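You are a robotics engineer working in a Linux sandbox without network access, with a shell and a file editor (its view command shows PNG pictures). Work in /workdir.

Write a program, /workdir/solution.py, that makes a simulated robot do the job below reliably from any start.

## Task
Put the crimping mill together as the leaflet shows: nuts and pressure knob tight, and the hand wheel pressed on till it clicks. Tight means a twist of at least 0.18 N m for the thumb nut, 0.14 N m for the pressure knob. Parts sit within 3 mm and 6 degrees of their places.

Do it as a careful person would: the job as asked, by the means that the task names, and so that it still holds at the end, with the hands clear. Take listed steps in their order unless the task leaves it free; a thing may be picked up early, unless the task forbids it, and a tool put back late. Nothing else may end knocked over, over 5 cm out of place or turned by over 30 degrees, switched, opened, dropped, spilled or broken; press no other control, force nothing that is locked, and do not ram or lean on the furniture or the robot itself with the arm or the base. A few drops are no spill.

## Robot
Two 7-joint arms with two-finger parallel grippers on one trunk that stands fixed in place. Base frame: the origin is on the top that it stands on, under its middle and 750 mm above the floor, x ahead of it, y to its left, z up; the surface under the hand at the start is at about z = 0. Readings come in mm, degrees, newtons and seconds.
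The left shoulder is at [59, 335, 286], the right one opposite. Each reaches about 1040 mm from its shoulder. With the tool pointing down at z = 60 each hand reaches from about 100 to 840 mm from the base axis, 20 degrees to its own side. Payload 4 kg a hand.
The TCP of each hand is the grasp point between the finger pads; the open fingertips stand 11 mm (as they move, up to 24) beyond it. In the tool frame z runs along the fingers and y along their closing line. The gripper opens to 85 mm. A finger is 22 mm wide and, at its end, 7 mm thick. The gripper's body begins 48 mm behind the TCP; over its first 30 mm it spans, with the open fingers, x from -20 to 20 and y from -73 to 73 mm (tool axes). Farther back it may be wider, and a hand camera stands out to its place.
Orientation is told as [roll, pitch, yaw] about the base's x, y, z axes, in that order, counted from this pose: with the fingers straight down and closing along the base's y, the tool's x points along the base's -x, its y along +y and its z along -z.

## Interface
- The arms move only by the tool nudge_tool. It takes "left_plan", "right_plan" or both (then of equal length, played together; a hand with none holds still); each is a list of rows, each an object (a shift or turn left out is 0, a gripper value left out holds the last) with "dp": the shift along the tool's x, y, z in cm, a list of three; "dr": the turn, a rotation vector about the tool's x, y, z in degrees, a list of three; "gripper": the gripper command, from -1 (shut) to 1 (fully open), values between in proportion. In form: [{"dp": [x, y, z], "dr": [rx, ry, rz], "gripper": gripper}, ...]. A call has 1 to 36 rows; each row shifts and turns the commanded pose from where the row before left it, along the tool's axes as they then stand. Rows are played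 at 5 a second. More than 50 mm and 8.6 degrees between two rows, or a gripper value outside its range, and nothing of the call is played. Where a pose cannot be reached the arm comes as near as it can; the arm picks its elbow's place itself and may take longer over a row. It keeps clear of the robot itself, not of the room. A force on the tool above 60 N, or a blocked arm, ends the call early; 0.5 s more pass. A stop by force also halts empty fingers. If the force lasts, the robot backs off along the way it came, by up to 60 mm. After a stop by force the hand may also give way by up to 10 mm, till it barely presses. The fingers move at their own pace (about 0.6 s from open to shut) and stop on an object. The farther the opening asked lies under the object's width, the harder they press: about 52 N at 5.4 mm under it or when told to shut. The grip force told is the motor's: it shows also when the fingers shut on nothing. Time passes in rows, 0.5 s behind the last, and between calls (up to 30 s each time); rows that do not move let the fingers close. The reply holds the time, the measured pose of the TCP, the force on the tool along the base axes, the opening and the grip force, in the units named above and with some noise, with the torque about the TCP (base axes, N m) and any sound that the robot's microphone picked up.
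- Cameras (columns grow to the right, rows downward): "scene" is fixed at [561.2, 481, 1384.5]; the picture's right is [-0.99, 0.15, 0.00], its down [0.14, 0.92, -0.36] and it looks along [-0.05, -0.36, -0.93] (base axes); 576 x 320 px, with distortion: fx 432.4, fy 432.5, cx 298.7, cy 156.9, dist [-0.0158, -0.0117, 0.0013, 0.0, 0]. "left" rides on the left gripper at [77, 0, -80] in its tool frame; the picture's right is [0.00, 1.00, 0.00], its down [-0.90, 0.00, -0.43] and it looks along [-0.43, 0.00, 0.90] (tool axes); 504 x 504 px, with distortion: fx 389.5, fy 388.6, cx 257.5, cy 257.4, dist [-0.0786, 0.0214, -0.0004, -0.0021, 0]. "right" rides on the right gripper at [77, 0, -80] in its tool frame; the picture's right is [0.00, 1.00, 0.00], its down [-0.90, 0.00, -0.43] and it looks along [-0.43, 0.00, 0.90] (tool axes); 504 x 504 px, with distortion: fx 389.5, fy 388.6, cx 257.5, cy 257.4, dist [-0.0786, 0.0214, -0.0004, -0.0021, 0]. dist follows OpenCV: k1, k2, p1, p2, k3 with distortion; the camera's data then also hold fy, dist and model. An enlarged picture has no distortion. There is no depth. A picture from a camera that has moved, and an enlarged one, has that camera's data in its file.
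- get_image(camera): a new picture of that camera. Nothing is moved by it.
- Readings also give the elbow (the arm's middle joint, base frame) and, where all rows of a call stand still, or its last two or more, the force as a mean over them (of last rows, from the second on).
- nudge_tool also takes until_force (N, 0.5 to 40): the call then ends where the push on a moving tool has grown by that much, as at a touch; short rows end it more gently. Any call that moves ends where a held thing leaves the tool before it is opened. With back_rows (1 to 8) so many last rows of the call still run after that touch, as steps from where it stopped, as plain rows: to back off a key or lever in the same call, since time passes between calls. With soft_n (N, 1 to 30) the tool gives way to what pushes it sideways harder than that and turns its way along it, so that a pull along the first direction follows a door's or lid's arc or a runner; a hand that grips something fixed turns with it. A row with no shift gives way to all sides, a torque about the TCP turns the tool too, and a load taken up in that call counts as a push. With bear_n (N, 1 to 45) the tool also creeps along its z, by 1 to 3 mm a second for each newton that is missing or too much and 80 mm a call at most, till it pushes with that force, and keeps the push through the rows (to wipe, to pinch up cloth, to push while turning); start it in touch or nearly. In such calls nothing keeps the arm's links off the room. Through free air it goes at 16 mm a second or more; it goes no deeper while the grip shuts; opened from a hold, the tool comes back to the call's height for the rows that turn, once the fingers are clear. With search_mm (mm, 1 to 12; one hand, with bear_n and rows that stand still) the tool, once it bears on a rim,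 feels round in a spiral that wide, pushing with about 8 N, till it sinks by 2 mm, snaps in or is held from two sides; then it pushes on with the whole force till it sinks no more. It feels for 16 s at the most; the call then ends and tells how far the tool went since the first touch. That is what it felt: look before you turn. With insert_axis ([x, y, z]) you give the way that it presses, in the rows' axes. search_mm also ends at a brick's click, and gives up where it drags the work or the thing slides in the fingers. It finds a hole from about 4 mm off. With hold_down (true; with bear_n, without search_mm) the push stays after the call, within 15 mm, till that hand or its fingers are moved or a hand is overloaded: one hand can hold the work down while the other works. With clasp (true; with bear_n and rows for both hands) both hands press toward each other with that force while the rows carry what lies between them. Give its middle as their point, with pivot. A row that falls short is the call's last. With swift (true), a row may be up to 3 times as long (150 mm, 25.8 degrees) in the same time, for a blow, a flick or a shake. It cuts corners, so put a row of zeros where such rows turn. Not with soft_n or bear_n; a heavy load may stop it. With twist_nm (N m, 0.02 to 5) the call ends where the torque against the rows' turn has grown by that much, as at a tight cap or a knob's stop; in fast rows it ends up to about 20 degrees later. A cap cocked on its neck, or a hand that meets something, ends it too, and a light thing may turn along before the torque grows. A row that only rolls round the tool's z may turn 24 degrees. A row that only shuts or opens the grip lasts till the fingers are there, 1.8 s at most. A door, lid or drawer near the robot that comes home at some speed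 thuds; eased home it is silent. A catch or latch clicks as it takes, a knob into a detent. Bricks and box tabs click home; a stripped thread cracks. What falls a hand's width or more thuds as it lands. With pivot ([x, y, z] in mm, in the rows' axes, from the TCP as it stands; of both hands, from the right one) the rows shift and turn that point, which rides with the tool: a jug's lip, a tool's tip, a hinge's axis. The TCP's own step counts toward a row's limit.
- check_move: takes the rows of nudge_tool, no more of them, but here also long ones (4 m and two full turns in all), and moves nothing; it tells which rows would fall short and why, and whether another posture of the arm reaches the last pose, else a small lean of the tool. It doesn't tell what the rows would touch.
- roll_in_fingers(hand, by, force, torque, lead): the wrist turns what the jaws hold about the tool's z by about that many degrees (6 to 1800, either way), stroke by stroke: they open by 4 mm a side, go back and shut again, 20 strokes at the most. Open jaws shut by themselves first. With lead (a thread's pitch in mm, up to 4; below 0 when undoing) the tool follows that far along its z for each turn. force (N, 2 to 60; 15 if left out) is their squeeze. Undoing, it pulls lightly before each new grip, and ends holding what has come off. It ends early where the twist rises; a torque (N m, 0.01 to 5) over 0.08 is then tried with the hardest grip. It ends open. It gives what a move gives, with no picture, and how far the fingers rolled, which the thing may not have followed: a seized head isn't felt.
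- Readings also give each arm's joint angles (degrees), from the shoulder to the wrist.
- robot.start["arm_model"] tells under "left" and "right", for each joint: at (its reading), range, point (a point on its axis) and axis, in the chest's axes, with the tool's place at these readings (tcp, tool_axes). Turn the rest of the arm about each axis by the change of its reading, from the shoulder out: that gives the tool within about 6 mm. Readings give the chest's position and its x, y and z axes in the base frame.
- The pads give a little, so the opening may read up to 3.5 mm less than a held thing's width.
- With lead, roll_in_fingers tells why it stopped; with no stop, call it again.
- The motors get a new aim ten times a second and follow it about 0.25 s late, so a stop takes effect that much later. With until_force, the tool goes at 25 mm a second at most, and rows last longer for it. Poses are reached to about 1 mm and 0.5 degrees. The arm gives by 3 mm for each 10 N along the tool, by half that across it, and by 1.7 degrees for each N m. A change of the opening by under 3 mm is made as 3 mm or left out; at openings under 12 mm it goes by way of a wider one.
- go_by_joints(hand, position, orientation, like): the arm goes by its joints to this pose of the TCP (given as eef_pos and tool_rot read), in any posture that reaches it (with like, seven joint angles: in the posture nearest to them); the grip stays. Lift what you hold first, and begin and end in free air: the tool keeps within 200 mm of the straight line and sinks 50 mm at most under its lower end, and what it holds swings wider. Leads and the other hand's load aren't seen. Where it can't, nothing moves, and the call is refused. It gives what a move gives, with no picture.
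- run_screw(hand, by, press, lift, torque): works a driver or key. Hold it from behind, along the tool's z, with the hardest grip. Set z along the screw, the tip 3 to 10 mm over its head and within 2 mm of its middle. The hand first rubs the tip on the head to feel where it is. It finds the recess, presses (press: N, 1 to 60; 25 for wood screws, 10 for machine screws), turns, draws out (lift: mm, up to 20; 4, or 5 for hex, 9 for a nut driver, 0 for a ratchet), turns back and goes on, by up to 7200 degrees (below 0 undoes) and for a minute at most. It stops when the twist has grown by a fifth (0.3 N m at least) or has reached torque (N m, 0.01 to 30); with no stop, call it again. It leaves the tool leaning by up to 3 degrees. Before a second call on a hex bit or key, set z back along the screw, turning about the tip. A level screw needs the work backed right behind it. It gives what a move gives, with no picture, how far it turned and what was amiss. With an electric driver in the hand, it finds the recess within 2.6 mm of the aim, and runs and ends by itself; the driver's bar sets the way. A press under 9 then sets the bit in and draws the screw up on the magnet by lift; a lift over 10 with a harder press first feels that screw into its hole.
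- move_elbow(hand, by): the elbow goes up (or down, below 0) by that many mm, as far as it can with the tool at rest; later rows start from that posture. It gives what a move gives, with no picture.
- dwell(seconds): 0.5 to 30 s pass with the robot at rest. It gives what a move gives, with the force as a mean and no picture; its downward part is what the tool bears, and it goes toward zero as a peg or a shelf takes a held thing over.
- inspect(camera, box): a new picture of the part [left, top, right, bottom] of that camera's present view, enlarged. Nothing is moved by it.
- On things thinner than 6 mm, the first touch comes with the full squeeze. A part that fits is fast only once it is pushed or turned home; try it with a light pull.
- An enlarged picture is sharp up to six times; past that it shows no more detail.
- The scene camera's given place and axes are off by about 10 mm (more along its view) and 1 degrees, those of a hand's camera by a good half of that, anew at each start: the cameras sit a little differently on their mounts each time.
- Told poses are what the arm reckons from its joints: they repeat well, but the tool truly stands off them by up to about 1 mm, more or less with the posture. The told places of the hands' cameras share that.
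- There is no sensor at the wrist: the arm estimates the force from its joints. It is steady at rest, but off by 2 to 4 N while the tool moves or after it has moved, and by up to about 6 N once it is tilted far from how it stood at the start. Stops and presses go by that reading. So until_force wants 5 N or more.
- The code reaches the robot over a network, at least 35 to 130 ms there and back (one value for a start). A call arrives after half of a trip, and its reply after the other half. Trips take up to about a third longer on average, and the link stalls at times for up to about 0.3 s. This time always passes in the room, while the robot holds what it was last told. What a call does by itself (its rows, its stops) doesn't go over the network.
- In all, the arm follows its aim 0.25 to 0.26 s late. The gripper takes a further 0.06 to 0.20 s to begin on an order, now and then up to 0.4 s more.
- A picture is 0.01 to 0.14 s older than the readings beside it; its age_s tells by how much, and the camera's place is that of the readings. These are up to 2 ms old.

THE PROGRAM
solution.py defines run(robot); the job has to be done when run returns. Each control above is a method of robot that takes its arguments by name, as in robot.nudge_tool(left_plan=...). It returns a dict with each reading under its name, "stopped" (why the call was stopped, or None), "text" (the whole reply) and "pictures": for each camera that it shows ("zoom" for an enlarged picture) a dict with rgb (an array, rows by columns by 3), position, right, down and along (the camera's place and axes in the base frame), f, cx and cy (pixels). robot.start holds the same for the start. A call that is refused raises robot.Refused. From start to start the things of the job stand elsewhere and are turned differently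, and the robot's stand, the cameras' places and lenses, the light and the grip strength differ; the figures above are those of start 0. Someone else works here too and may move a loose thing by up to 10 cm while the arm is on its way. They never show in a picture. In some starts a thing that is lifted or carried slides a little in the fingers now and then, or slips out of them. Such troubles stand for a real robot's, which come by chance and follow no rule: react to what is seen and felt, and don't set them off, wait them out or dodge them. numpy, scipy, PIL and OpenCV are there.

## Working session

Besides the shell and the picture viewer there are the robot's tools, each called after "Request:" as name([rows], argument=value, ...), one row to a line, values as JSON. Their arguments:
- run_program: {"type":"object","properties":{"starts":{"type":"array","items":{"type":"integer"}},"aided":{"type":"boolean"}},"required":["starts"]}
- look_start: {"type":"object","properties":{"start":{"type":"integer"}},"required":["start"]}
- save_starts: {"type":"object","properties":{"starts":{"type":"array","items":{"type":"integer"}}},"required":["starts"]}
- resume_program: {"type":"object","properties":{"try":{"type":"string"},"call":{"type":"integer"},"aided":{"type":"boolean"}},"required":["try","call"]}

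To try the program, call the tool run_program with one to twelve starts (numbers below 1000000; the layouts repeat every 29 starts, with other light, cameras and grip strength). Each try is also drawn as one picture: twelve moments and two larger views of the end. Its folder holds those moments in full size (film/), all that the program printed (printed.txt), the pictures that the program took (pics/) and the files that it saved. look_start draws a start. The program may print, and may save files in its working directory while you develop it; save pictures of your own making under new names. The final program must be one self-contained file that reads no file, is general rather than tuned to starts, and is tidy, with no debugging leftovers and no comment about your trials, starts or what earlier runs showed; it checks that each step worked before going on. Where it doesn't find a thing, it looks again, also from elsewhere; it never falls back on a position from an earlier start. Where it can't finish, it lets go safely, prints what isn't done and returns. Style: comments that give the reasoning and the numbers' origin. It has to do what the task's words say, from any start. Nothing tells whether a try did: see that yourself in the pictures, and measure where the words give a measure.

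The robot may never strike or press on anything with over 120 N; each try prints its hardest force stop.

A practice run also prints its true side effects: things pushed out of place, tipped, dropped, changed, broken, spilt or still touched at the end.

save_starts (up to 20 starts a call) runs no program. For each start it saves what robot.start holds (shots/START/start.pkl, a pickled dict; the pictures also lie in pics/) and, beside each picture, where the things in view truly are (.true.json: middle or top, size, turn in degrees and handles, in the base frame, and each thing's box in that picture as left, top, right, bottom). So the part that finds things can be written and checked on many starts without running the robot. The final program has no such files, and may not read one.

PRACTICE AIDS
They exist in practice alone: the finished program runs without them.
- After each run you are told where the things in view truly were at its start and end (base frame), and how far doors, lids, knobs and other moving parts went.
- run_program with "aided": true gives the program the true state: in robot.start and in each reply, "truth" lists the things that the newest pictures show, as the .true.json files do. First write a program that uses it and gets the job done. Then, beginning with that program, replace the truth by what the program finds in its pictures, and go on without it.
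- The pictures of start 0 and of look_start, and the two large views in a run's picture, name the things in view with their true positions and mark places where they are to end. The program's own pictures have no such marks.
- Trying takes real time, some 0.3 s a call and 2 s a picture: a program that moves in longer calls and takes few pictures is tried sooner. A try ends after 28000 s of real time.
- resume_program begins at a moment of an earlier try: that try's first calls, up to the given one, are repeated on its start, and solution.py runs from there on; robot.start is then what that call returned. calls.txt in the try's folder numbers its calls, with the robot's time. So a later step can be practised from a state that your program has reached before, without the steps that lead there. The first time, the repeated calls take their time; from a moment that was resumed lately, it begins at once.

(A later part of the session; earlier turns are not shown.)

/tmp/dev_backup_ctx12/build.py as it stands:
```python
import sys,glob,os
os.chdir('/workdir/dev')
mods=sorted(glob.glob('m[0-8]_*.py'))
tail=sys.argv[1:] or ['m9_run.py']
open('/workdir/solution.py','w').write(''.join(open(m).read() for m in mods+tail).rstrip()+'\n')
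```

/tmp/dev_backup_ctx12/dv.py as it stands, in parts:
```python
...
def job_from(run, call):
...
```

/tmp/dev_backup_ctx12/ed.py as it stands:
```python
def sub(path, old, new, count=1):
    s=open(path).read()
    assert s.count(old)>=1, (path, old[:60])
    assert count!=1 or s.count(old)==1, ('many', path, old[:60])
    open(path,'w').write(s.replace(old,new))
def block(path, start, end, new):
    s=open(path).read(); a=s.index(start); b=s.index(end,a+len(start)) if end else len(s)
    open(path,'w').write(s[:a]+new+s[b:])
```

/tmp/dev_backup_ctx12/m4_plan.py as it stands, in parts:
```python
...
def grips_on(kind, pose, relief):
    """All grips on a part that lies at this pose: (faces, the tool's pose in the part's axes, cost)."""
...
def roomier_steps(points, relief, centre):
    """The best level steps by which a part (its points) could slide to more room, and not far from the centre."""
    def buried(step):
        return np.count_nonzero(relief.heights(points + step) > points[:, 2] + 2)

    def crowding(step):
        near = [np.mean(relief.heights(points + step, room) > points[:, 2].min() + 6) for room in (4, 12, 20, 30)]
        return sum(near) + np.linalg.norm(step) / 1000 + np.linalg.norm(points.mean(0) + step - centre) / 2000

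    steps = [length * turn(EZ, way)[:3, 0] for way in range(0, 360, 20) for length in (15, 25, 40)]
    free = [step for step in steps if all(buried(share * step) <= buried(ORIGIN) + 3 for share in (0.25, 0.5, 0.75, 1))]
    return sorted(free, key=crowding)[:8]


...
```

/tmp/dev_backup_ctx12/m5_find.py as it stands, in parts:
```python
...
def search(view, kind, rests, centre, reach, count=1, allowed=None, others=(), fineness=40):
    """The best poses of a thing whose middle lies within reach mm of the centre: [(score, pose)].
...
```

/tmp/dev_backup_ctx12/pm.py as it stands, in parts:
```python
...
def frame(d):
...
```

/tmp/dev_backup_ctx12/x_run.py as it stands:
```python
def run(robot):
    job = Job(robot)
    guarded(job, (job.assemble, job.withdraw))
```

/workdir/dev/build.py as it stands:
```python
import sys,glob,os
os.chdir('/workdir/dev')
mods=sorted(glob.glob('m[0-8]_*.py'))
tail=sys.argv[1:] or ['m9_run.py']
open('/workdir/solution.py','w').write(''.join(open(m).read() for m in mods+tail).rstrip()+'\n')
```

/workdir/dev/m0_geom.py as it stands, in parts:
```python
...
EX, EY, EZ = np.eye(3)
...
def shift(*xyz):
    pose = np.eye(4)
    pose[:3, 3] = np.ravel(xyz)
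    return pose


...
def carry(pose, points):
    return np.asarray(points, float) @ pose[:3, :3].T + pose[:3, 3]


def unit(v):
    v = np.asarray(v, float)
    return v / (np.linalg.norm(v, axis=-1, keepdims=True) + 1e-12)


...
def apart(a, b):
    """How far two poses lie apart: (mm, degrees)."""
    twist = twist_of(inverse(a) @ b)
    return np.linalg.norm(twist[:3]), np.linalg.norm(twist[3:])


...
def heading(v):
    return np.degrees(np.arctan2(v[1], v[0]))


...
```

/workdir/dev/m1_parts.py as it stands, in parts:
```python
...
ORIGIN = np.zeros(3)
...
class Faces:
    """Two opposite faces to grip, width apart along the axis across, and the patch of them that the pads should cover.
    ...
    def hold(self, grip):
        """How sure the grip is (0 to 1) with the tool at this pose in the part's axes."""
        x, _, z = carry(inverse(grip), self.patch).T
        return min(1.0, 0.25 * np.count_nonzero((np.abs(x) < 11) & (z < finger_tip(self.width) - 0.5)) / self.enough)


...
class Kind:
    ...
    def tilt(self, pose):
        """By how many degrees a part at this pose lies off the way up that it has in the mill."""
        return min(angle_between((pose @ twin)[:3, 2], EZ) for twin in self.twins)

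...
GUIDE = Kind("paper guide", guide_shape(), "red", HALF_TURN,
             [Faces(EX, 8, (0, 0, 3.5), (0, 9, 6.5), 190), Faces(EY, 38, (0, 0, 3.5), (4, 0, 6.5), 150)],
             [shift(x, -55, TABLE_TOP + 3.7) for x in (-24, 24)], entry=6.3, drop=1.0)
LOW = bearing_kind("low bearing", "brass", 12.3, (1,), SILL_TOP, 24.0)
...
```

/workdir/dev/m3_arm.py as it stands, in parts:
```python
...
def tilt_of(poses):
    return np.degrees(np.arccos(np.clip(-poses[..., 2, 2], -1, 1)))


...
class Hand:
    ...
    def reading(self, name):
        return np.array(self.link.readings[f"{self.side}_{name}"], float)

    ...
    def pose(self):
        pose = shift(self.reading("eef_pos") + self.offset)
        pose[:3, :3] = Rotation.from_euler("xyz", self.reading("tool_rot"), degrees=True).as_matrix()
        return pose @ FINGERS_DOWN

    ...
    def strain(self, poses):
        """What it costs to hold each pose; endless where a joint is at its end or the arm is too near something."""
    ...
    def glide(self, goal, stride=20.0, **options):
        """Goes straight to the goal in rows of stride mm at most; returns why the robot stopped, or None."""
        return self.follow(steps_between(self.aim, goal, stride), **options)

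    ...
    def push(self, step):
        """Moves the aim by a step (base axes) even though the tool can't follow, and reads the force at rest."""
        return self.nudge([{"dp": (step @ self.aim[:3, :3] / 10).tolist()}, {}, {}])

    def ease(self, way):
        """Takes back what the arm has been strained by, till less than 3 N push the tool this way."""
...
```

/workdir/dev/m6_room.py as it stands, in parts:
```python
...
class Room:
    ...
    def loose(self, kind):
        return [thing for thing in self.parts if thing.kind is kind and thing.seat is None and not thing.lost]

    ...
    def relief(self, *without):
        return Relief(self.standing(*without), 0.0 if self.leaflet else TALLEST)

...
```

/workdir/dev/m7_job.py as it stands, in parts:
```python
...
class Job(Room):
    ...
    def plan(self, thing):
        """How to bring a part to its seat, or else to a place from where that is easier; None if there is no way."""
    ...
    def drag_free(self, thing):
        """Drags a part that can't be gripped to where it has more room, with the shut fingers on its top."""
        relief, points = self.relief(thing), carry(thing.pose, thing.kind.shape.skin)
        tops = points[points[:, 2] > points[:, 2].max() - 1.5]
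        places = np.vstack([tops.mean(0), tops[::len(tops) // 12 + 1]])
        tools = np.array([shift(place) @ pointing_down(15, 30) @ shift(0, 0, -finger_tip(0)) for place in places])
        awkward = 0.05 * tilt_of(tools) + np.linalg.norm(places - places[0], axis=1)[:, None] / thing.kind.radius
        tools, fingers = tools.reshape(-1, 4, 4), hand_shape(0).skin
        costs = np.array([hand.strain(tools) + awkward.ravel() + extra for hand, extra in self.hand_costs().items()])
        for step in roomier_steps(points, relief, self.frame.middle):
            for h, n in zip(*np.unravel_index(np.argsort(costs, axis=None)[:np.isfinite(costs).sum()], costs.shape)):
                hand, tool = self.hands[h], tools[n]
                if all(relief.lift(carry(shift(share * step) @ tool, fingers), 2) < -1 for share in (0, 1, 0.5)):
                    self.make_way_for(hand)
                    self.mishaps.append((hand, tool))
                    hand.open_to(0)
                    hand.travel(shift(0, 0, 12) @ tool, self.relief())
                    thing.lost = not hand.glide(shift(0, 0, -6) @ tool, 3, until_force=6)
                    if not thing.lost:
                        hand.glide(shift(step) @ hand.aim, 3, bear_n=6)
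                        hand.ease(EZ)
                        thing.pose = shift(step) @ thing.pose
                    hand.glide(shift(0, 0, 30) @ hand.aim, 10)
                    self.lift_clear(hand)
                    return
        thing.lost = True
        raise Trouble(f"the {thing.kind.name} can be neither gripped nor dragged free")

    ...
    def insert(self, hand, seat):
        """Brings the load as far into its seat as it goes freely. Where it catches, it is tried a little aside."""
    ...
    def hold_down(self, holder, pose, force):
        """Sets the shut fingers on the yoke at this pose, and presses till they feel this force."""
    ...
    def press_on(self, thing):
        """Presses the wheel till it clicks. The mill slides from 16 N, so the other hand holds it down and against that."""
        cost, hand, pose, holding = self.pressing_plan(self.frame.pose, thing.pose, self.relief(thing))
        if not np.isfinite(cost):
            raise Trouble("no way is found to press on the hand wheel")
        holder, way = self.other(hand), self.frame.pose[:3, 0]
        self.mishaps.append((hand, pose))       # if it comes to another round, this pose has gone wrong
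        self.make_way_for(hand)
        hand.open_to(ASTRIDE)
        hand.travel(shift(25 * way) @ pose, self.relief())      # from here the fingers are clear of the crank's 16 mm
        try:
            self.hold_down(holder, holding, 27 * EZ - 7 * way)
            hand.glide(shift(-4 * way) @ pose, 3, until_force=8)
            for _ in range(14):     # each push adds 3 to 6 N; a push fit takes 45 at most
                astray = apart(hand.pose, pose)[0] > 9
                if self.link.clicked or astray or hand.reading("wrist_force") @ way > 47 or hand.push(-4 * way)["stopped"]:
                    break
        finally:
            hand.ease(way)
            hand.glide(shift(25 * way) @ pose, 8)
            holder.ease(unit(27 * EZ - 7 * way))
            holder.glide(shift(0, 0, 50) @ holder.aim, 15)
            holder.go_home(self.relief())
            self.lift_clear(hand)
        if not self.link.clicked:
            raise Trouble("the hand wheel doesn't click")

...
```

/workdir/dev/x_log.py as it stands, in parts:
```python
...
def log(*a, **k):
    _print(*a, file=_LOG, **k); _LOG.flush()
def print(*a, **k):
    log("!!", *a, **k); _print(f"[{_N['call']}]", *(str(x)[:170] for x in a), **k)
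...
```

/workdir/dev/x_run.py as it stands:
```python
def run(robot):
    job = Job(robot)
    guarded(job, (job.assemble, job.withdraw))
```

```bash
cd /workdir/runs; cat > /workdir/dev/t9.py <<'E'
import re,sys,glob,numpy as np
for d in sys.argv[1:]:
    L=open(d+'/log.txt').read().split('\n'); way=None; out=[]
    for l in L:
        m=re.search(r'press plan (\w+) cost ([-\d.]+) lean (\S+) aside (\S+) tq (\S+) crank \[([^]]*)\] way \[([^]]*)\]',l)
        if m:
            way=np.array(m[7].split(),float); side=m[1][0]; head=f"{m[1]} lean {m[3]} aside {m[4]} tq {m[5]}"; hold=None; seq=[]; first=None; continue
        m=re.search(r'#\d+ t=.* nudge_ (\w) n=3  p=\[([^]]*)\] r=\[([^]]*)\] F=\[([^]]*)\].* w=(\S+)',l)
        if m and way is not None:
            p=np.array(m[2].split(','),float); F=np.array(m[4].split(','),float); lat=np.cross([0,0,1],way)
            if m[1]!=side: hold=f"hold up {F[2]:.0f} along {F@way:.0f} lat {F@lat:.0f} r={m[3]}"
            else:
                first=p if first is None else first
                seq.append(f"{F@way:.0f}/{F[2]:.0f}/{F@lat:.0f}@{(first-p)@way:.1f}"+('SNAP' if 'snap' in l else ''))
        if ('pressed' in l or "doesn't click" in l) and way is not None:
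            print(d[-3:],head,'|',hold,'|',' '.join(seq)); way=None
E
python3 /workdir/dev/t9.py 033_* 034_*; sed -n '/press plan/,$p' 034_start157/log.txt | grep -E "^   (seat|frame)" | cut -c1-150
```

```text
125 left lean 36 aside 10 tq 6.1 | hold up 26 along -6 lat 2 r=-0.7, -23.3, 105.8 | 12/3/-1@0.0 19/6/-1@0.1 26/8/-0@0.2 32/10/1@1.5SNAP -1/-1/-1@-1.3
156 left lean 28 aside -0 tq 6.9 | hold up 2 along 1 lat -1 r=0.2, -12.0, -168.3 | 14/4/-3@0.0 19/4/-3@0.2 24/5/-5@0.4 30/8/-5@1.6SNAP 3/2/3@0.6
157 left lean 20 aside -20 tq 5.3 | hold up 25 along -5 lat 1 r=-0.9, -23.0, 138.2 | 9/4/0@0.0 16/7/1@0.6 22/9/2@0.9 27/10/2@2.7 16/3/1@13.6 1/-0/-0@10.2
157 left lean 20 aside -20 tq 5.3 | hold up 24 along -6 lat 1 r=-0.9, -23.1, 137.9 | 10/4/0@0.0 17/7/1@0.6 24/10/1@0.8 17/7/-1@9.1 25/10/-0@9.4 17/6/-1@17.4 0/-0/0@14.2
157 left lean 20 aside -30 tq 7.6 | hold up 26 along -7 lat 1 r=-0.9, -23.3, 137.9 | 10/3/-1@0.0 18/6/0@0.7 24/8/2@0.9 17/5/0@9.4 0/0/-1@5.7
157 right lean 52 aside 10 tq 7.0 | hold up 2 along -0 lat 2 r=11.9, 0.0, 137.4 | 8/1/1@0.0 11/1/1@0.2 17/2/2@0.7 21/2/2@1.0 25/3/4@1.8SNAP 7/1/1@1.1 2/0/1@0.8
158 right lean 28 aside 10 tq 6.3 | hold up 24 along -6 lat -2 r=0.7, -10.2, -174.6 | 9/4/1@0.0 16/5/2@0.4 22/6/1@1.4SNAP 0/0/-1@0.2
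163 left lean 20 aside -30 tq 8.6 | hold up 2 along -0 lat -3 r=0.1, -11.9, 138.5 | 11/7/3@0.0 19/10/4@0.1 26/12/3@0.4 34/13/4@1.1 41/16/5@2.3SNAP -1/2/2@-2.4
165 left lean 20 aside -20 tq 6.3 | hold up 25 along -7 lat -1 r=-1.2, -10.5, 148.1 | 11/6/-0@0.0 18/8/1@0.3 23/10/-0@1.6SNAP -0/3/-0@-1.7
166 left lean 36 aside -20 tq 7.2 | hold up 28 along -6 lat 1 r=-0.4, -22.9, 162.3 | 9/-1/-1@0.0 16/2/-2@0.4 22/4/-1@0.0 24/4/-0@4.0 14/0/2@12.5 0/-2/1@11.4
166 left lean 36 aside -20 tq 7.2 | hold up 2 along -1 lat -1 r=-0.6, -23.1, 162.1 | 15/2/1@0.0 22/3/1@-0.0 27/3/1@0.3 34/6/-0@1.3SNAP 2/-1/1@-1.3
168 left lean 36 aside 20 tq 6.2 | hold up 25 along -6 lat 2 r=-1.3, -10.7, 129.1 | 11/5/3@0.0 18/6/4@0.4 26/9/3@0.7 33/11/4@1.7SNAP -1/2/-1@-0.7
169 left lean 44 aside -30 tq 7.3 | hold up 24 along -6 lat 0 r=-0.5, -10.4, -174.9 | 7/2/-2@0.0 13/4/-2@0.5 21/6/-4@1.6SNAP -0/1/-0@-0.5
   frame True sup 0.85 n 1121 moved [-12.97  -0.17  -0.14   0.02  -0.04  -0.3 ]
   frame True sup 0.91 n 207 moved [ 0.74  0.84 -0.12 -0.03  0.04  0.07]
   seat hand wheel off [-0.87 -0.13  0.6  -0.94  0.92  1.87] 35 [(0.91, 422, 34.4), (0.88, 434, 36.8), (0.88, 428, 34.3)]
   frame False sup 0.45 n 117 moved [ 1.04 -0.32 -0.09 -0.03 -0.01 -0.22]
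   frame True sup 0.98 n 130 moved [-0.26  0.06  0.42  0.01  0.    0.02]
   frame True sup 0.89 n 208 moved [ 0.87  0.32 -0.31  0.01  0.01  0.05]
   seat hand wheel off [  0.06   0.26  -0.57 -12.93  -0.16  -0.82] 35 [(0.9, 427, 33.5), (0.88, 436, 34.2), (0.87, 438, 36.8)]
   frame True sup 0.83 n 156 moved [-9.43 -0.79  0.41 -0.02 -0.   -0.14]
   frame True sup 0.89 n 199 moved [ 1.01  0.68 -0.52  0.02  0.01  0.1 ]
   seat hand wheel off [  0.46  -0.08   0.05 -55.89   0.26   0.59] 35 [(0.98, 342, 34.0), (0.93, 355, 36.4), (0.92, 412, 33.2)]
```

```bash
cd /workdir/runs/034_start166; sed -n '/press plan/,$p' log.txt | grep -E "nudge_ . n=(3|6|11) |press plan|seat hand|frame|!!" | sed -E 's/real=[0-9.]+ //; s/ t=[0-9.]+//; s/nudge_ //' | cut -c1-175
```

```text
   press plan left cost 0.7 lean 36 aside -20 tq 7.2 crank [-0.01  0.84  0.54] way [-0.95  0.31  0.  ] tcp [349.6  -56.07  45.21]
      #601 r n=6 {'until_force': 6} p=[526.9, -92.0, 124.7] r=[0.2, -24.1, 162.0] F=[0.4, 0.0, 2.9] M=[0.05, -0.01, 0.04] w=6.8 g=0.0 ["stopped in row 5 (right hand): the forc
      #602 r n=3  p=[526.8, -92.0, 124.6] r=[0.0, -23.9, 162.1] F=[1.4, -0.1, 8.5] M=[0.05, -0.03, 0.06] w=6.8 g=0.2 
      #603 r n=3  p=[526.7, -91.9, 124.6] r=[0.0, -23.7, 162.1] F=[1.1, -1.6, 15.0] M=[-0.01, -0.01, 0.07] w=6.8 g=0.2 
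      #604 r n=3  p=[526.6, -91.9, 124.5] r=[0.0, -23.6, 162.1] F=[0.8, -2.9, 19.9] M=[-0.03, -0.01, 0.05] w=6.8 g=0.2 
      #605 r n=3  p=[526.4, -91.9, 124.5] r=[-0.3, -23.2, 162.2] F=[3.8, -2.7, 24.1] M=[-0.1, -0.01, 0.09] w=6.8 g=0.1 
      #606 r n=3  p=[526.2, -92.2, 124.6] r=[-0.4, -22.9, 162.3] F=[5.6, -2.6, 27.5] M=[-0.08, -0.09, 0.1] w=6.8 g=0.1 
      #608 l n=3  p=[350.9, -56.6, 45.6] r=[-24.4, 33.0, 148.1] F=[-8.4, 3.4, -0.6] M=[-0.02, -0.37, -0.01] w=36.5 g=0.7 
      #609 l n=3  p=[351.2, -56.9, 45.7] r=[-24.4, 32.8, 148.2] F=[-15.0, 6.5, 1.8] M=[-0.03, -0.34, 0.06] w=37.2 g=2.7 
      #610 l n=3  p=[350.5, -57.9, 45.5] r=[-24.3, 32.6, 148.3] F=[-20.3, 8.0, 3.7] M=[-0.03, -0.15, 0.1] w=33.5 g=6.1 
      #611 l n=3  p=[354.1, -59.7, 45.6] r=[-24.3, 32.5, 148.3] F=[-22.5, 7.4, 3.9] M=[-0.03, -0.27, 0.1] w=33.5 g=6.3 
      #612 l n=3  p=[362.4, -61.7, 45.2] r=[-24.2, 32.8, 148.2] F=[-13.8, 2.9, 0.3] M=[0.07, -0.33, 0.04] w=33.5 g=5.1 
      #613 l n=3  p=[362.0, -59.5, 45.4] r=[-24.2, 33.1, 148.3] F=[-0.6, -0.5, -2.3] M=[-0.04, -0.29, -0.12] w=36.5 g=0.1 ['stopped in row 3 (left hand): the held thing left t
      #614 l n=6  p=[326.1, -48.4, 45.2] r=[-24.1, 33.7, 148.4] F=[0.5, -0.4, -1.3] M=[-0.05, -0.05, -0.08] w=36.5 g=0.1 
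!! Trying again: the hand wheel doesn't click.
   frame True sup 0.90 n 1142 moved [-12.41  -0.03   0.11  -0.08  -0.03   0.12]
      #625 r n=6  p=[340.0, -23.7, 174.8] r=[2.8, 29.8, 140.5] F=[0.9, 1.1, 1.9] M=[0.12, -0.06, -0.01] w=85.2 g=0.0 
   frame True sup 0.90 n 253 moved [-0.07 -0.12  0.24  0.05  0.04 -0.13]
   seat hand wheel off [  0.04   0.04  -1.13 -13.68  -0.07  -0.71] 35 [(0.87, 458, 36.4), (0.87, 451, 33.4), (0.84, 460, 36.3)]
   press plan left cost 3.9 lean 36 aside -20 tq 7.2 crank [0.   0.96 0.28] way [-0.95  0.31 -0.  ] tcp [362.07 -58.62  45.34]
   press plan left cost 3.9 lean 36 aside -20 tq 7.2 crank [0.   0.96 0.28] way [-0.95  0.31 -0.  ] tcp [362.07 -58.62  45.34]
      #632 l n=11  p=[338.4, -52.2, 46.0] r=[24.1, -33.5, -31.6] F=[-1.8, -2.0, -1.9] M=[0.08, -0.28, 0.09] w=35.5 g=0.0  j=[63, 50, -23, 112, 80, 59, 57]
      #635 r n=6 {'until_force': 6} p=[540.5, -96.1, 124.7] r=[0.2, -23.7, 161.9] F=[0.0, -0.6, 1.9] M=[0.07, -0.01, -0.1] w=5.2 g=0.0 ["stopped in row 5 (right hand): the for
      #636 r n=3  p=[540.1, -96.3, 124.7] r=[-0.2, -23.9, 162.0] F=[2.1, -0.1, 7.8] M=[-0.05, 0.16, 0.01] w=4.8 g=1.5 
      #637 r n=3  p=[540.0, -96.3, 124.6] r=[-0.3, -23.7, 162.0] F=[1.9, -1.2, 14.2] M=[-0.11, 0.16, 0.0] w=4.5 g=1.1 
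      #638 r n=3  p=[539.9, -96.2, 124.5] r=[-0.3, -23.6, 162.0] F=[1.7, -2.6, 19.1] M=[-0.13, 0.17, 0.01] w=4.5 g=1.2 
      #639 r n=3  p=[539.7, -96.2, 124.5] r=[-0.5, -23.1, 162.1] F=[5.0, -2.4, 25.2] M=[-0.16, 0.1, 0.05] w=4.5 g=1.6 
      #640 l n=11 {'until_force': 8} p=[362.8, -60.1, 45.9] r=[24.0, -33.2, -31.6] F=[-7.2, 0.4, -0.5] M=[0.07, -0.25, 0.04] w=36.0 g=0.3  j=[60, 50, -23, 110, 81, 58, 61]
      #641 l n=3  p=[363.2, -60.5, 46.0] r=[24.1, -32.9, -31.6] F=[-14.9, 3.8, 1.7] M=[0.09, -0.23, 0.14] w=36.5 g=1.3 
      #642 l n=3  p=[363.0, -61.1, 45.7] r=[24.1, -32.7, -31.5] F=[-20.9, 6.0, 3.0] M=[0.17, -0.3, 0.29] w=36.8 g=3.2 
      #643 l n=3  p=[363.2, -61.4, 45.8] r=[24.0, -32.4, -31.6] F=[-26.3, 7.9, 3.2] M=[0.2, -0.24, 0.31] w=37.2 g=4.2 
      #644 l n=3  p=[363.8, -62.7, 45.1] r=[24.0, -32.0, -31.3] F=[-32.2, 10.9, 5.9] M=[0.16, -0.2, 0.56] w=35.2 g=4.1 ['heard: snap']
      #645 l n=3  p=[362.2, -59.3, 46.3] r=[23.9, -33.3, -31.6] F=[-1.7, 0.0, -1.3] M=[-0.04, -0.34, -0.18] w=36.5 g=0.0 ['stopped in row 3 (left hand): the held thing left th
      #647 r n=3  p=[539.8, -96.1, 125.8] r=[-0.6, -23.1, 162.1] F=[1.4, 0.2, 1.5] M=[-0.04, 0.14, -0.01] w=5.2 g=0.1 
!! missing [] 1557.1 3291
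```

```bash
cd /workdir/runs/034_start157; ls film; ls pics | tail -5; tail -30 calls.txt | cut -c1-150 | head -5; cd ../034_start165; grep -v '^      #' log.txt | grep -vE '^   (frame True)' | grep -vE "read .* merit 0\.[0-4]" | sed -n '/== paper guide/,/== low bearing/p' | cut -c1-150
```

```text
00_0s.png
01_38s.png
02_79s.png
03_135s.png
04_270s.png
05_381s.png
06_533s.png
07_733s.png
08_1124s.png
09_1344s.png
10_1572s.png
11_1767s.png
769_zoom.png
773_zoom.json
773_zoom.png
774_zoom.json
774_zoom.png
727 1718.5 s nudge_tool
728 1720.5 s nudge_tool
729 1721.6 s nudge_tool
730 1722.8 s nudge_tool
731 1724.0 s nudge_tool
== paper guide at call 143 t 283.1 real 1066 cpu 234
   read paper guide merit 0.71 at [653.4 -51.    4.1] tilt 90 moved [-0.65 -0.19 -0.48 -0.02  0.57  0.49]
   plan paper guide PARK 90[ 455. -155.    4.] right cost 21.9 drop 0.0 tilt 1 lean 0 hold 0.56 w 38
   load firm 0.76 n 300 slid 0.80  moved [-0.73 -0.03  0.04  0.11  1.69 -0.15]
   read paper guide merit 0.71 at [ 456.  -155.1    4.8] tilt 93 moved [-0.56  0.41  0.83  0.18  2.82  0.68]
   plan paper guide PARK 0[ 455. -155.   10.] right cost 10.9 drop 0.0 tilt 53 lean 40 hold 0.30 w 38
   load firm 0.75 n 261 slid 0.78  moved [ 0.72  0.03  0.71  0.25 -0.87 -0.3 ]
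   read paper guide merit 0.81 at [ 455.  -153.3    9.6] tilt 1 moved [ 1.42 -0.08 -0.42  1.04  0.25 -1.04]
   plan paper guide  right cost 0.1 drop 1.0 tilt 1 lean 0 hold 1.00 w 8
   load firm 0.86 n 134 slid 0.89  moved [-0.02 -0.18  0.35  0.02 -0.07  0.07]
   load firm 0.89 n 138 slid 0.83  moved [ 0.06  0.12  0.04 -0.01 -0.28 -0.29]
   inserted [-0.2  -0.4   1.22 -0.09  0.11 -0.22]
   seat paper guide off [ 0.06 -0.3   1.08  0.22 -0.58 -0.37] 8 [(0.95, 318, 51.6), (0.94, 318, 51.6), (0.92, 254, 50.6)]
== paper guide at call 204 t 389.4 real 1197 cpu 258
   read paper guide merit 0.60 at [ 838.9 -313.2    3.8] tilt 90 moved [-0.88 -0.27  0.31  0.38  0.21 -0.42]
   dragged paper guide from [ 838.89 -313.21    4.17] to [ 862.38 -321.76    4.17] lost False
   read paper guide merit 0.63 at [ 863.8 -321.7    4.1] tilt 91 moved [ 0.03  1.29  0.52 -0.11  0.16  0.29]
   dragged paper guide from [ 863.77 -321.71    4.13] to [ 875.27 -312.07    4.13] lost False
   read paper guide merit 0.62 at [ 876.9 -311.6    3.8] tilt 81 moved [ 0.34  1.69  0.2  -0.09 -9.15  1.  ]
   dragged paper guide from [ 876.89 -311.56    4.84] to [ 865.4  -321.2     4.84] lost False
   read paper guide merit 0.64 at [ 870.4 -321.9    4.3] tilt 90 moved [ 0.97  4.31  2.59  0.17  8.8  -1.13]
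   dragged paper guide from [ 870.44 -321.91    4.34] to [ 877.94 -308.92    4.34] lost False
   read paper guide merit 0.68 at [ 878.1 -308.3    4.1] tilt 91 moved [ 0.22  0.37 -0.54 -0.08  0.55  0.13]
   dragged paper guide from [ 878.06 -308.27    4.14] to [ 866.57 -317.91    4.14] lost False
   read paper guide merit 0.67 at [ 867.9 -318.5    4.5] tilt 90 moved [-0.38  1.    1.03 -0.11 -0.32  0.12]
   dragged paper guide from [ 867.9  -318.46    4.51] to [ 856.41 -328.1     4.51] lost False
!! Trying again: the paper guide doesn't come to lie so that it can be fitted.
== paper guide at call 286 t 534.2 real 1343 cpu 280
   read paper guide merit 0.64 at [ 857.9 -328.5    4.4] tilt 86 moved [ 0.09  1.21  0.96  0.06 -4.18 -0.15]
   dragged paper guide from [ 857.91 -328.48    4.41] to [ 869.4  -318.84    4.41] lost False
   read paper guide merit 0.64 at [ 869.5 -318.4    4.3] tilt 91 moved [ 0.06  0.29 -0.33 -0.03  4.52 -0.09]
   dragged paper guide from [ 869.53 -318.42    4.34] to [ 877.03 -305.43    4.34] lost False
   read paper guide merit 0.65 at [ 877.5 -305.8    4.2] tilt 90 moved [ 0.08  0.27  0.47 -0.   -0.31 -0.03]
   dragged paper guide from [ 877.47 -305.75    4.25] to [ 869.97 -318.74    4.25] lost False
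   read paper guide merit 0.64 at [ 871.5 -318.8    3.9] tilt 91 moved [ 0.34  1.37  0.71 -0.09  0.08  0.09]
   dragged paper guide from [ 871.51 -318.83    4.11] to [ 871.51 -318.83    4.11] lost True
   read paper guide merit 0.86 at [ 840.8 -386.     3.6] tilt 89
   read paper guide merit 0.86 at [ 840.8 -386.     3.6] tilt 89
   read paper guide merit 0.86 at [ 840.8 -386.     3.6] tilt 89
   sought paper guide
   read paper guide merit 0.68 at [ 841.  -386.2    4.1] tilt 87 moved [-0.51  0.14  0.37 -0.15 -2.21  0.87]
   dragged paper guide from [ 841.04 -386.25    4.39] to [ 829.55 -376.6     4.39] lost False
   read paper guide merit 0.74 at [ 832.4 -376.2    3.8] tilt 90 moved [ 0.61  2.77  0.74 -0.03  3.13 -0.73]
   read paper guide merit 0.62 at [ 832.2 -376.5    2.8] tilt 91 moved [ 1.24 -0.31  0.28  0.47  0.79 -1.74]
   dragged paper guide from [ 832.22 -376.54    4.79] to [ 824.72 -363.55    4.79] lost False
!! Trying again: the paper guide doesn't come to lie so that it can be fitted.
== paper guide at call 389 t 709.8 real 1548 cpu 315
   read paper guide merit 0.64 at [ 831.9 -374.7    3.5] tilt 90 moved [ 0.99  2.13 13.11 -0.6  -0.93  2.32]
   read paper guide merit 0.70 at [ 832.1 -374.8    3.5] tilt 92 moved [ 0.65  0.05  0.19 -0.04  2.16  0.32]
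   plan paper guide PARK 90[365. -40.   4.] right cost 47.1 drop 0.0 tilt 33 lean 35 hold 0.29 w 38
   load firm 0.52 n 362 slid 0.81 SLID moved [ 1.7   0.21  0.27  0.54 -1.3  -0.82]
   load firm 0.81 n 324 slid 0.82  moved [ 1.32  0.17  0.83  0.43 -1.24 -0.76]
   read paper guide merit 0.68 at [365.7 -40.8   4. ] tilt 91 moved [-0.55 -0.29  0.35  0.41  0.81  0.46]
   plan paper guide PARK 0[415.  50.  10.] left cost 12.3 drop 0.0 tilt 36 lean 55 hold 0.26 w 38
   load firm 0.93 n 209 slid 0.94  moved [-0.42 -0.11  0.2  -0.22  0.27  0.41]
   read paper guide merit 0.80 at [414.9  49.4  10. ] tilt 2 moved [ 0.2   0.11  0.22 -0.21 -1.62 -0.09]
   plan paper guide  left cost 0.6 drop 1.0 tilt 5 lean 5 hold 1.00 w 8
   load firm 0.82 n 138 slid 0.83  moved [ 0.07 -0.01  0.14 -0.   -0.63 -0.39]
   load firm 0.83 n 138 slid 0.87  moved [-0.    0.   -0.01  0.    0.04  0.01]
   inserted [-0.19 -0.24  1.05  0.16  0.14  0.04]
   seat paper guide off [-0.09  0.41  0.08 -0.77 -0.87 -0.31] 16 [(0.89, 484, 50.6), (0.83, 554, 51.0), (0.82, 548, 51.0)]
== low bearing at call 465 t 842.3 real 1703 cpu 340
```

```bash
cd /workdir/runs; for d in 033_* 034_*; do sed -n '/press plan/,$p' $d/log.txt | grep -E "n=11 \{'until_force': 8\}" | awk -v d=$d '{print d, $1, ($0 ~ /stopped/ ? "STOP" : "no stop")}'; done; grep -m1 -o "stopped in row 11.*" 034_start157/log.txt
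cd /workdir/dev; export OMP_NUM_THREADS=1; cat > _e.py <<'E'
from ed import *
sub('m7_job.py','''            self.hold_down(holder, holding, 27 * EZ - 7 * way)
            hand.glide(shift(-4 * way) @ pose, 3, until_force=8)
            for _ in range(14):     # each push adds 3 to 6 N; a push fit takes 45 at most
                astray = apart(hand.pose, pose)[0] > 9
                if self.link.clicked or astray or hand.reading("wrist_force") @ way > 47 or hand.push(-4 * way)["stopped"]:
                    break
''','''            # A stop at a touch takes the strain off both arms, so the wheel is touched before the mill is held down.
            hand.glide(shift(-4 * way) @ pose, 3, until_force=8)
            self.hold_down(holder, holding, 30 * EZ - 7 * way)
            touch = hand.pose
            for _ in range(14):     # each push adds 3 to 8 N; a push fit takes 45 at most
                slipping = apart(hand.pose, touch)[0] > 5 or holder.reading("wrist_force")[2] < 12
                if self.link.clicked or slipping or hand.reading("wrist_force") @ way > 47 or hand.push(-4 * way)["stopped"]:
                    break
''')
sub('m7_job.py','holder.ease(unit(27 * EZ - 7 * way))','holder.ease(unit(30 * EZ - 7 * way))')
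sub('m1_parts.py','''             [Faces(EX, 8, (0, 0, 3.5), (0, 9, 6.5), 190), Faces(EY, 38, (0, 0, 3.5), (4, 0, 6.5), 150)],
''','''             [Faces(EX, 8, (0, 0, 3.5), (0, 9, 6.5), 190), Faces(EY, 38, (0, 0, 3.5), (4, 0, 6.5), 150),
              Faces(EZ, 20, ORIGIN, (1.5, 9, 0), 90, fits=False)],
''')
E
python3 _e.py; cat > _t.py <<'E'
from dv import *
for call in (143,204,286):
    job=job_from('034_start165',call)
    for t in job.loose(GUIDE):
        t0=time.time(); p=job.plan(t)
        print(call,t.middle,round(heading(t.pose[:3,1])),p and f"{'PARK %.0f'%t.kind.tilt(p.target) if p.seat is None else 'seat'} {p.target[:3,3]} {p.hand.side} {p.cost:.1f} tilt {tilt_of(t.pose@p.grip):.0f} lean {tilt_of(p.target@p.grip):.0f} hold {p.faces.hold(p.grip):.2f} w {p.faces.width}", round(time.time()-t0))
E
python3 _t.py; cat t4.py | head -40
```

```text
033_start125 #598 no stop
034_start156 #650 no stop
034_start157 #621 STOP
034_start157 #658 STOP
034_start157 #697 STOP
034_start157 #735 no stop
034_start158 #668 no stop
034_start163 #562 no stop
034_start165 #866 STOP
034_start166 #640 no stop
034_start168 #654 no stop
034_start169 #646 STOP
stopped in row 11 (left hand): the force on the tool changed by as much as was asked; the commanded pose now lies on the row's line, as far along as t"] j=[62, 36, 8, 126, 83, 19, -91]
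143 [ 839.01 -312.82    2.96] 24 None 1
143 [652.92 -50.82   3.45] -128 PARK 90 [ 455. -155.    4.] right 21.9 tilt 0 lean 0 hold 0.56 w 38 4
204 [ 839.01 -312.82    2.96] 24 None 1
286 [ 856.41 -328.1     4.51] 24 PARK 90 [415.  50.  19.] right 16.2 tilt 45 lean 45 hold 0.20 w 20 6
# offline: recover a part that lies in any rest at a random free place
from t3 import *
def story(job,t,k):
    line=[]
    for step in range(5):
        t0=time.time(); p=job.plan(t)
        if not p: line.append(f'NONE tilt {k.tilt(t.pose):.0f}'); break
        line.append(f"{'SEAT' if p.seat is not None else 'park%.0f'%k.tilt(p.target)} {p.hand.side[0]}{p.cost:.1f} w{p.faces.width} [{tilt_of(t.pose@p.grip):.0f}>{tilt_of(p.target@p.grip):.0f} h{p.faces.hold(p.grip):.1f}] {time.time()-t0:.0f}s")
        place(p.hand,shift(0,0,40)@p.target@p.grip); place(job.other(p.hand),job.other(p.hand).rest)
        if p.seat is not None: break
        t.pose=p.target; t.set_down+=1
    return '; '.join(line)
if __name__=='__main__':
  rng=np.random.default_rng(int(sys.argv[1])); k=KINDS[sys.argv[2]]
  for n in map(int,sys.argv[3:]):
    job=make(n)
    if job.loose(WHEEL): job.choose_front()
    if not job.loose(k): continue
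    t=job.loose(k)[0]; home=t.pose
    print('== layout',n,flush=True)
    for rest in (k.rests[1:] or k.rests):
        for h in job.hands: place(h,h.rest)
        for _ in range(200):
            s=rng.random(); xy=home[:2,3]*s+job.frame.pose[:2,3]*(1-s)+rng.normal(0,30,2)
            P=shift(*xy,job.floor_at((*xy,0)))@turn(EZ,rng.uniform(0,360))@rest
            if job.relief(t).lift(carry(P,k.shape.skin))<1: break
        t.pose=P; t.set_down=False
        print(f'  {k.tilt(P):.0f} at {t.middle.round()}:',story(job,t,k),flush=True)
```

```bash
cd /workdir/dev; export OMP_NUM_THREADS=1; cat > _e.py <<'E'
from ed import *
sub('m7_job.py','''        for step in roomier_steps(points, relief, self.frame.middle):
''','''
        def out_of_grasp(step):
            pose = shift(step) @ thing.pose
            grips = np.reshape([pose @ grip for _, grip, _ in grips_on(thing.kind, pose, relief)], (-1, 4, 4))
            return all(np.isinf(hand.strain(grips)).all() for hand in self.hands)

        for step in sorted(roomier_steps(points, relief, self.frame.middle), key=out_of_grasp):
''')
sub('m4_plan.py','''for length in (15, 25, 40)]''','''for length in (15, 25, 40, 60)]''')
sub('m4_plan.py','''for share in (0.25, 0.5, 0.75, 1))]
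    return sorted(free, key=crowding)[:8]''','''for share in np.arange(1, 7) / 6)]
    return sorted(free, key=crowding)[:16]''')
E
python3 _e.py; cat > _t.py <<'E'
from dv import *
job=job_from('034_start165',204); thing=job.loose(GUIDE)[0]; relief=job.relief(thing); points=carry(thing.pose,GUIDE.shape.skin)
t0=time.time()
for step in roomier_steps(points, relief, job.frame.middle):
    pose = shift(step) @ thing.pose
    grips = np.reshape([pose @ grip for _, grip, _ in grips_on(thing.kind, pose, relief)], (-1, 4, 4))
    print(step, len(grips), all(np.isinf(hand.strain(grips)).all() for hand in job.hands))
print(time.time()-t0, [hand.strain(np.zeros((0,4,4))) for hand in job.hands])
E
python3 _t.py; cd /workdir/runs; grep -H "NOTE" 034_*/log.txt | grep -v "snap" | cut -c1-230 | head -30
```

```text
[ 12.5  -21.65   0.  ] 55 True
[ 19.15 -16.07   0.  ] 55 True
[23.49 -8.55  0.  ] 55 True
[40.  0.  0.] 55 True
[  6.95 -39.39   0.  ] 53 False
[ 37.59 -13.68   0.  ] 55 True
[ 20.   -34.64   0.  ] 55 True
[ 30.64 -25.71   0.  ] 55 True
[ -6.95 -39.39   0.  ] 52 False
[56.38 20.52  0.  ] 56 True
[-10.42 -59.09   0.  ] 52 False
[60.  0.  0.] 56 True
[ 10.42 -59.09   0.  ] 54 True
[ 56.38 -20.52   0.  ] 55 True
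[ 30.   -51.96   0.  ] 55 True
[ 45.96 -38.57   0.  ] 55 True
3.330549955368042 [array([], dtype=float64), array([], dtype=float64)]
```

```bash
cd /workdir/runs; f(){ grep -v '^      #' $1/log.txt | grep -vE '^   (frame True)' | grep -vE "read .* merit 0\.[0-4]" | cut -c1-150; }; f 034_start168 | sed -n '/== thumb nut/,/== pressure knob/p'; f 034_start158 | grep -B4 -A14 "fingers shut to"; grep -h "PARK" 034_*/log.txt | cut -c1-120
```

```text
== thumb nut at call 486 t 711.2 real 1614 cpu 302
   read thumb nut merit 0.90 at [478.  366.1  11.9] tilt 0 moved [ 0.26  0.45 -2.24  0.16 -2.69 -0.02]
   plan thumb nut  left cost 0.1 drop 0.0 tilt 0 lean 0 hold 1.00 w 25.6
   load firm 0.98 n 192 slid 0.98  moved [-0.06  0.11  0.27  0.07  0.41 -0.  ]
   load firm 0.97 n 192 slid 0.96  moved [ 0.    0.01 -0.01  0.   -0.02 -0.  ]
   inserted [ 0.21  0.25  5.55 -0.2  -0.13 -0.15]
   turned True [   0.02    0.4     0.65   -0.55   -0.03 -157.05]
   seat thumb nut off [-0.04 -0.28 -0.19 -0.51  0.26  0.  ] 6 [(0.95, 268, 98.9), (0.95, 268, 98.0), (0.33, 266, 103.5)]
== thumb nut at call 519 t 932.9 real 2069 cpu 308
   read thumb nut merit 0.92 at [536.9 402.1   7. ] tilt 0 moved [-0.88  1.08 -0.84  1.1   3.91  0.05]
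   plan thumb nut  left cost 0.8 drop 0.0 tilt 0 lean 0 hold 1.00 w 25.6
!! Trying again: the thumb nut has left the fingers.
== thumb nut at call 534 t 962.3 real 2099 cpu 313
   read thumb nut merit 0.82 at [536.6 402.6   8. ] tilt 0
   read thumb nut merit 0.82 at [536.6 402.6   8. ] tilt 0
   sought thumb nut
   read thumb nut merit 0.89 at [536.9 402.4   7.6] tilt 0 moved [ 0.21 -0.28 -0.49 -0.58  0.09 -0.  ]
   plan thumb nut  left cost 2.2 drop 0.0 tilt 0 lean 0 hold 1.00 w 25.6
   load firm 0.93 n 196 slid 0.93  moved [ 0.12  0.02  0.3   0.04 -0.06  0.  ]
   load firm 0.94 n 198 slid 0.94  moved [ 0.06  0.08  0.1  -0.02 -0.04 -0.  ]
   inserted [ 0.13 -0.17  5.32  0.   -0.17 -0.03]
   turned True [ -0.13  -0.08  -1.48  -0.05   0.27 -22.02]
   seat thumb nut off [-0.06  0.09  0.45  0.19  0.78 -0.  ] 12 [(0.76, 534, 98.0), (0.76, 532, 98.1), (0.29, 534, 107.1)]
== pressure knob at call 582 t 1204.4 real 2582 cpu 322
   seat middle bearing off [-0.3   0.38  0.29 -0.1   0.03 -0.05] 48 [(0.88, 502, 48.0), (0.72, 570, 48.4), (0.59, 516, 49.2)]
== middle bearing at call 325 t 572.1 real 1399 cpu 272
   read middle bearing merit 0.69 at [ 668.  -241.    18.6] tilt 0 moved [-0.07 -1.17 -0.51  0.03  0.26 -0.04]
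   plan middle bearing  right cost 0.1 drop 3.0 tilt 0 lean 0 hold 1.00 w 18.8
!! Trying again: the fingers shut to 0.0 mm on the middle bearing, which is 18.8 mm wide.
== middle bearing at call 339 t 594.0 real 1420 cpu 275
!! Trying again: the middle bearing isn't seen where it lay.
== middle bearing at call 352 t 620.8 real 1445 cpu 278
   read middle bearing merit 0.84 at [ 598.1 -256.6   18.7] tilt 0
   sought middle bearing
   read middle bearing merit 0.89 at [ 598.  -256.4   18. ] tilt 0 moved [ 0.22  0.07 -0.71 -0.07  0.34  0.02]
   plan middle bearing  right cost 4.6 drop 3.0 tilt 0 lean 0 hold 1.00 w 18.8
   load firm 0.91 n 386 slid 0.92  moved [-0.03 -0.2  -0.03  0.03  0.1  -0.25]
   load firm 0.88 n 372 slid 0.88  moved [-0.02 -0.01 -0.   -0.04  0.09 -0.01]
   inserted [-0.19 -0.06  3.31  0.12  0.02  0.06]
   seat middle bearing off [-0.3   0.32  0.25 -0.15 -0.04  0.18] 48 [(0.85, 488, 48.1), (0.84, 488, 48.1), (0.84, 488, 48.1)]
== upper roller at call 387 t 667.5 real 1520 cpu 292
   read upper roller merit 0.84 at [ 436.4 -252.    24.4] tilt 8 moved [ 0.08 -1.   -0.48  7.51 -0.37  0.09]
   plan upper roller  right cost 0.2 drop 0.0 tilt 8 lean 0 hold 1.00 w 27.5
   plan paper guide PARK 90[450.  90.   4.] right cost 20.7 drop 0.0 tilt 3 lean 0 hold 0.56 w 38
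   plan paper guide PARK 0[605. -55.  10.] left cost 10.0 drop 0.0 tilt 45 lean 45 hold 0.28 w 38
   plan top bearing PARK 0[ 475. -200.    9.] right cost 5.9 drop 0.0 tilt 15 lean 15 hold 1.00 w 28
   plan low bearing PARK 0[ 455.   -190.      6.15] right cost 4.7 drop 0.0 tilt 0 lean 0 hold 0.87 w 28
   plan paper guide PARK 90[645. 115.   4.] left cost 21.3 drop 0.0 tilt 1 lean 0 hold 0.54 w 38
   plan paper guide PARK 0[645. 115.  10.] left cost 9.6 drop 0.0 tilt 56 lean 35 hold 0.31 w 38
   plan hand wheel PARK 7[385.   108.    22.63] left cost 5.8 drop 0.0 tilt 1 lean 7 hold 1.00 w 45.6
   plan paper guide PARK 90[ 455. -155.    4.] right cost 21.9 drop 0.0 tilt 1 lean 0 hold 0.56 w 38
   plan paper guide PARK 0[ 455. -155.   10.] right cost 10.9 drop 0.0 tilt 53 lean 40 hold 0.30 w 38
   plan paper guide PARK 90[365. -40.   4.] right cost 47.1 drop 0.0 tilt 33 lean 35 hold 0.29 w 38
   plan paper guide PARK 0[415.  50.  10.] left cost 12.3 drop 0.0 tilt 36 lean 55 hold 0.26 w 38
   plan paper guide PARK 90[585.  40.   4.] right cost 25.2 drop 0.0 tilt 40 lean 40 hold 0.30 w 38
   plan paper guide PARK 0[425. 205.  10.] left cost 10.5 drop 0.0 tilt 46 lean 45 hold 0.28 w 38
```

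```bash
cd /workdir/dev; python3 build.py x_log.py x_run.py; cd /tmp; python3 -c "
import sys; sys.path.insert(0,'/workdir'); import solution"
```

```text
(no output)
```

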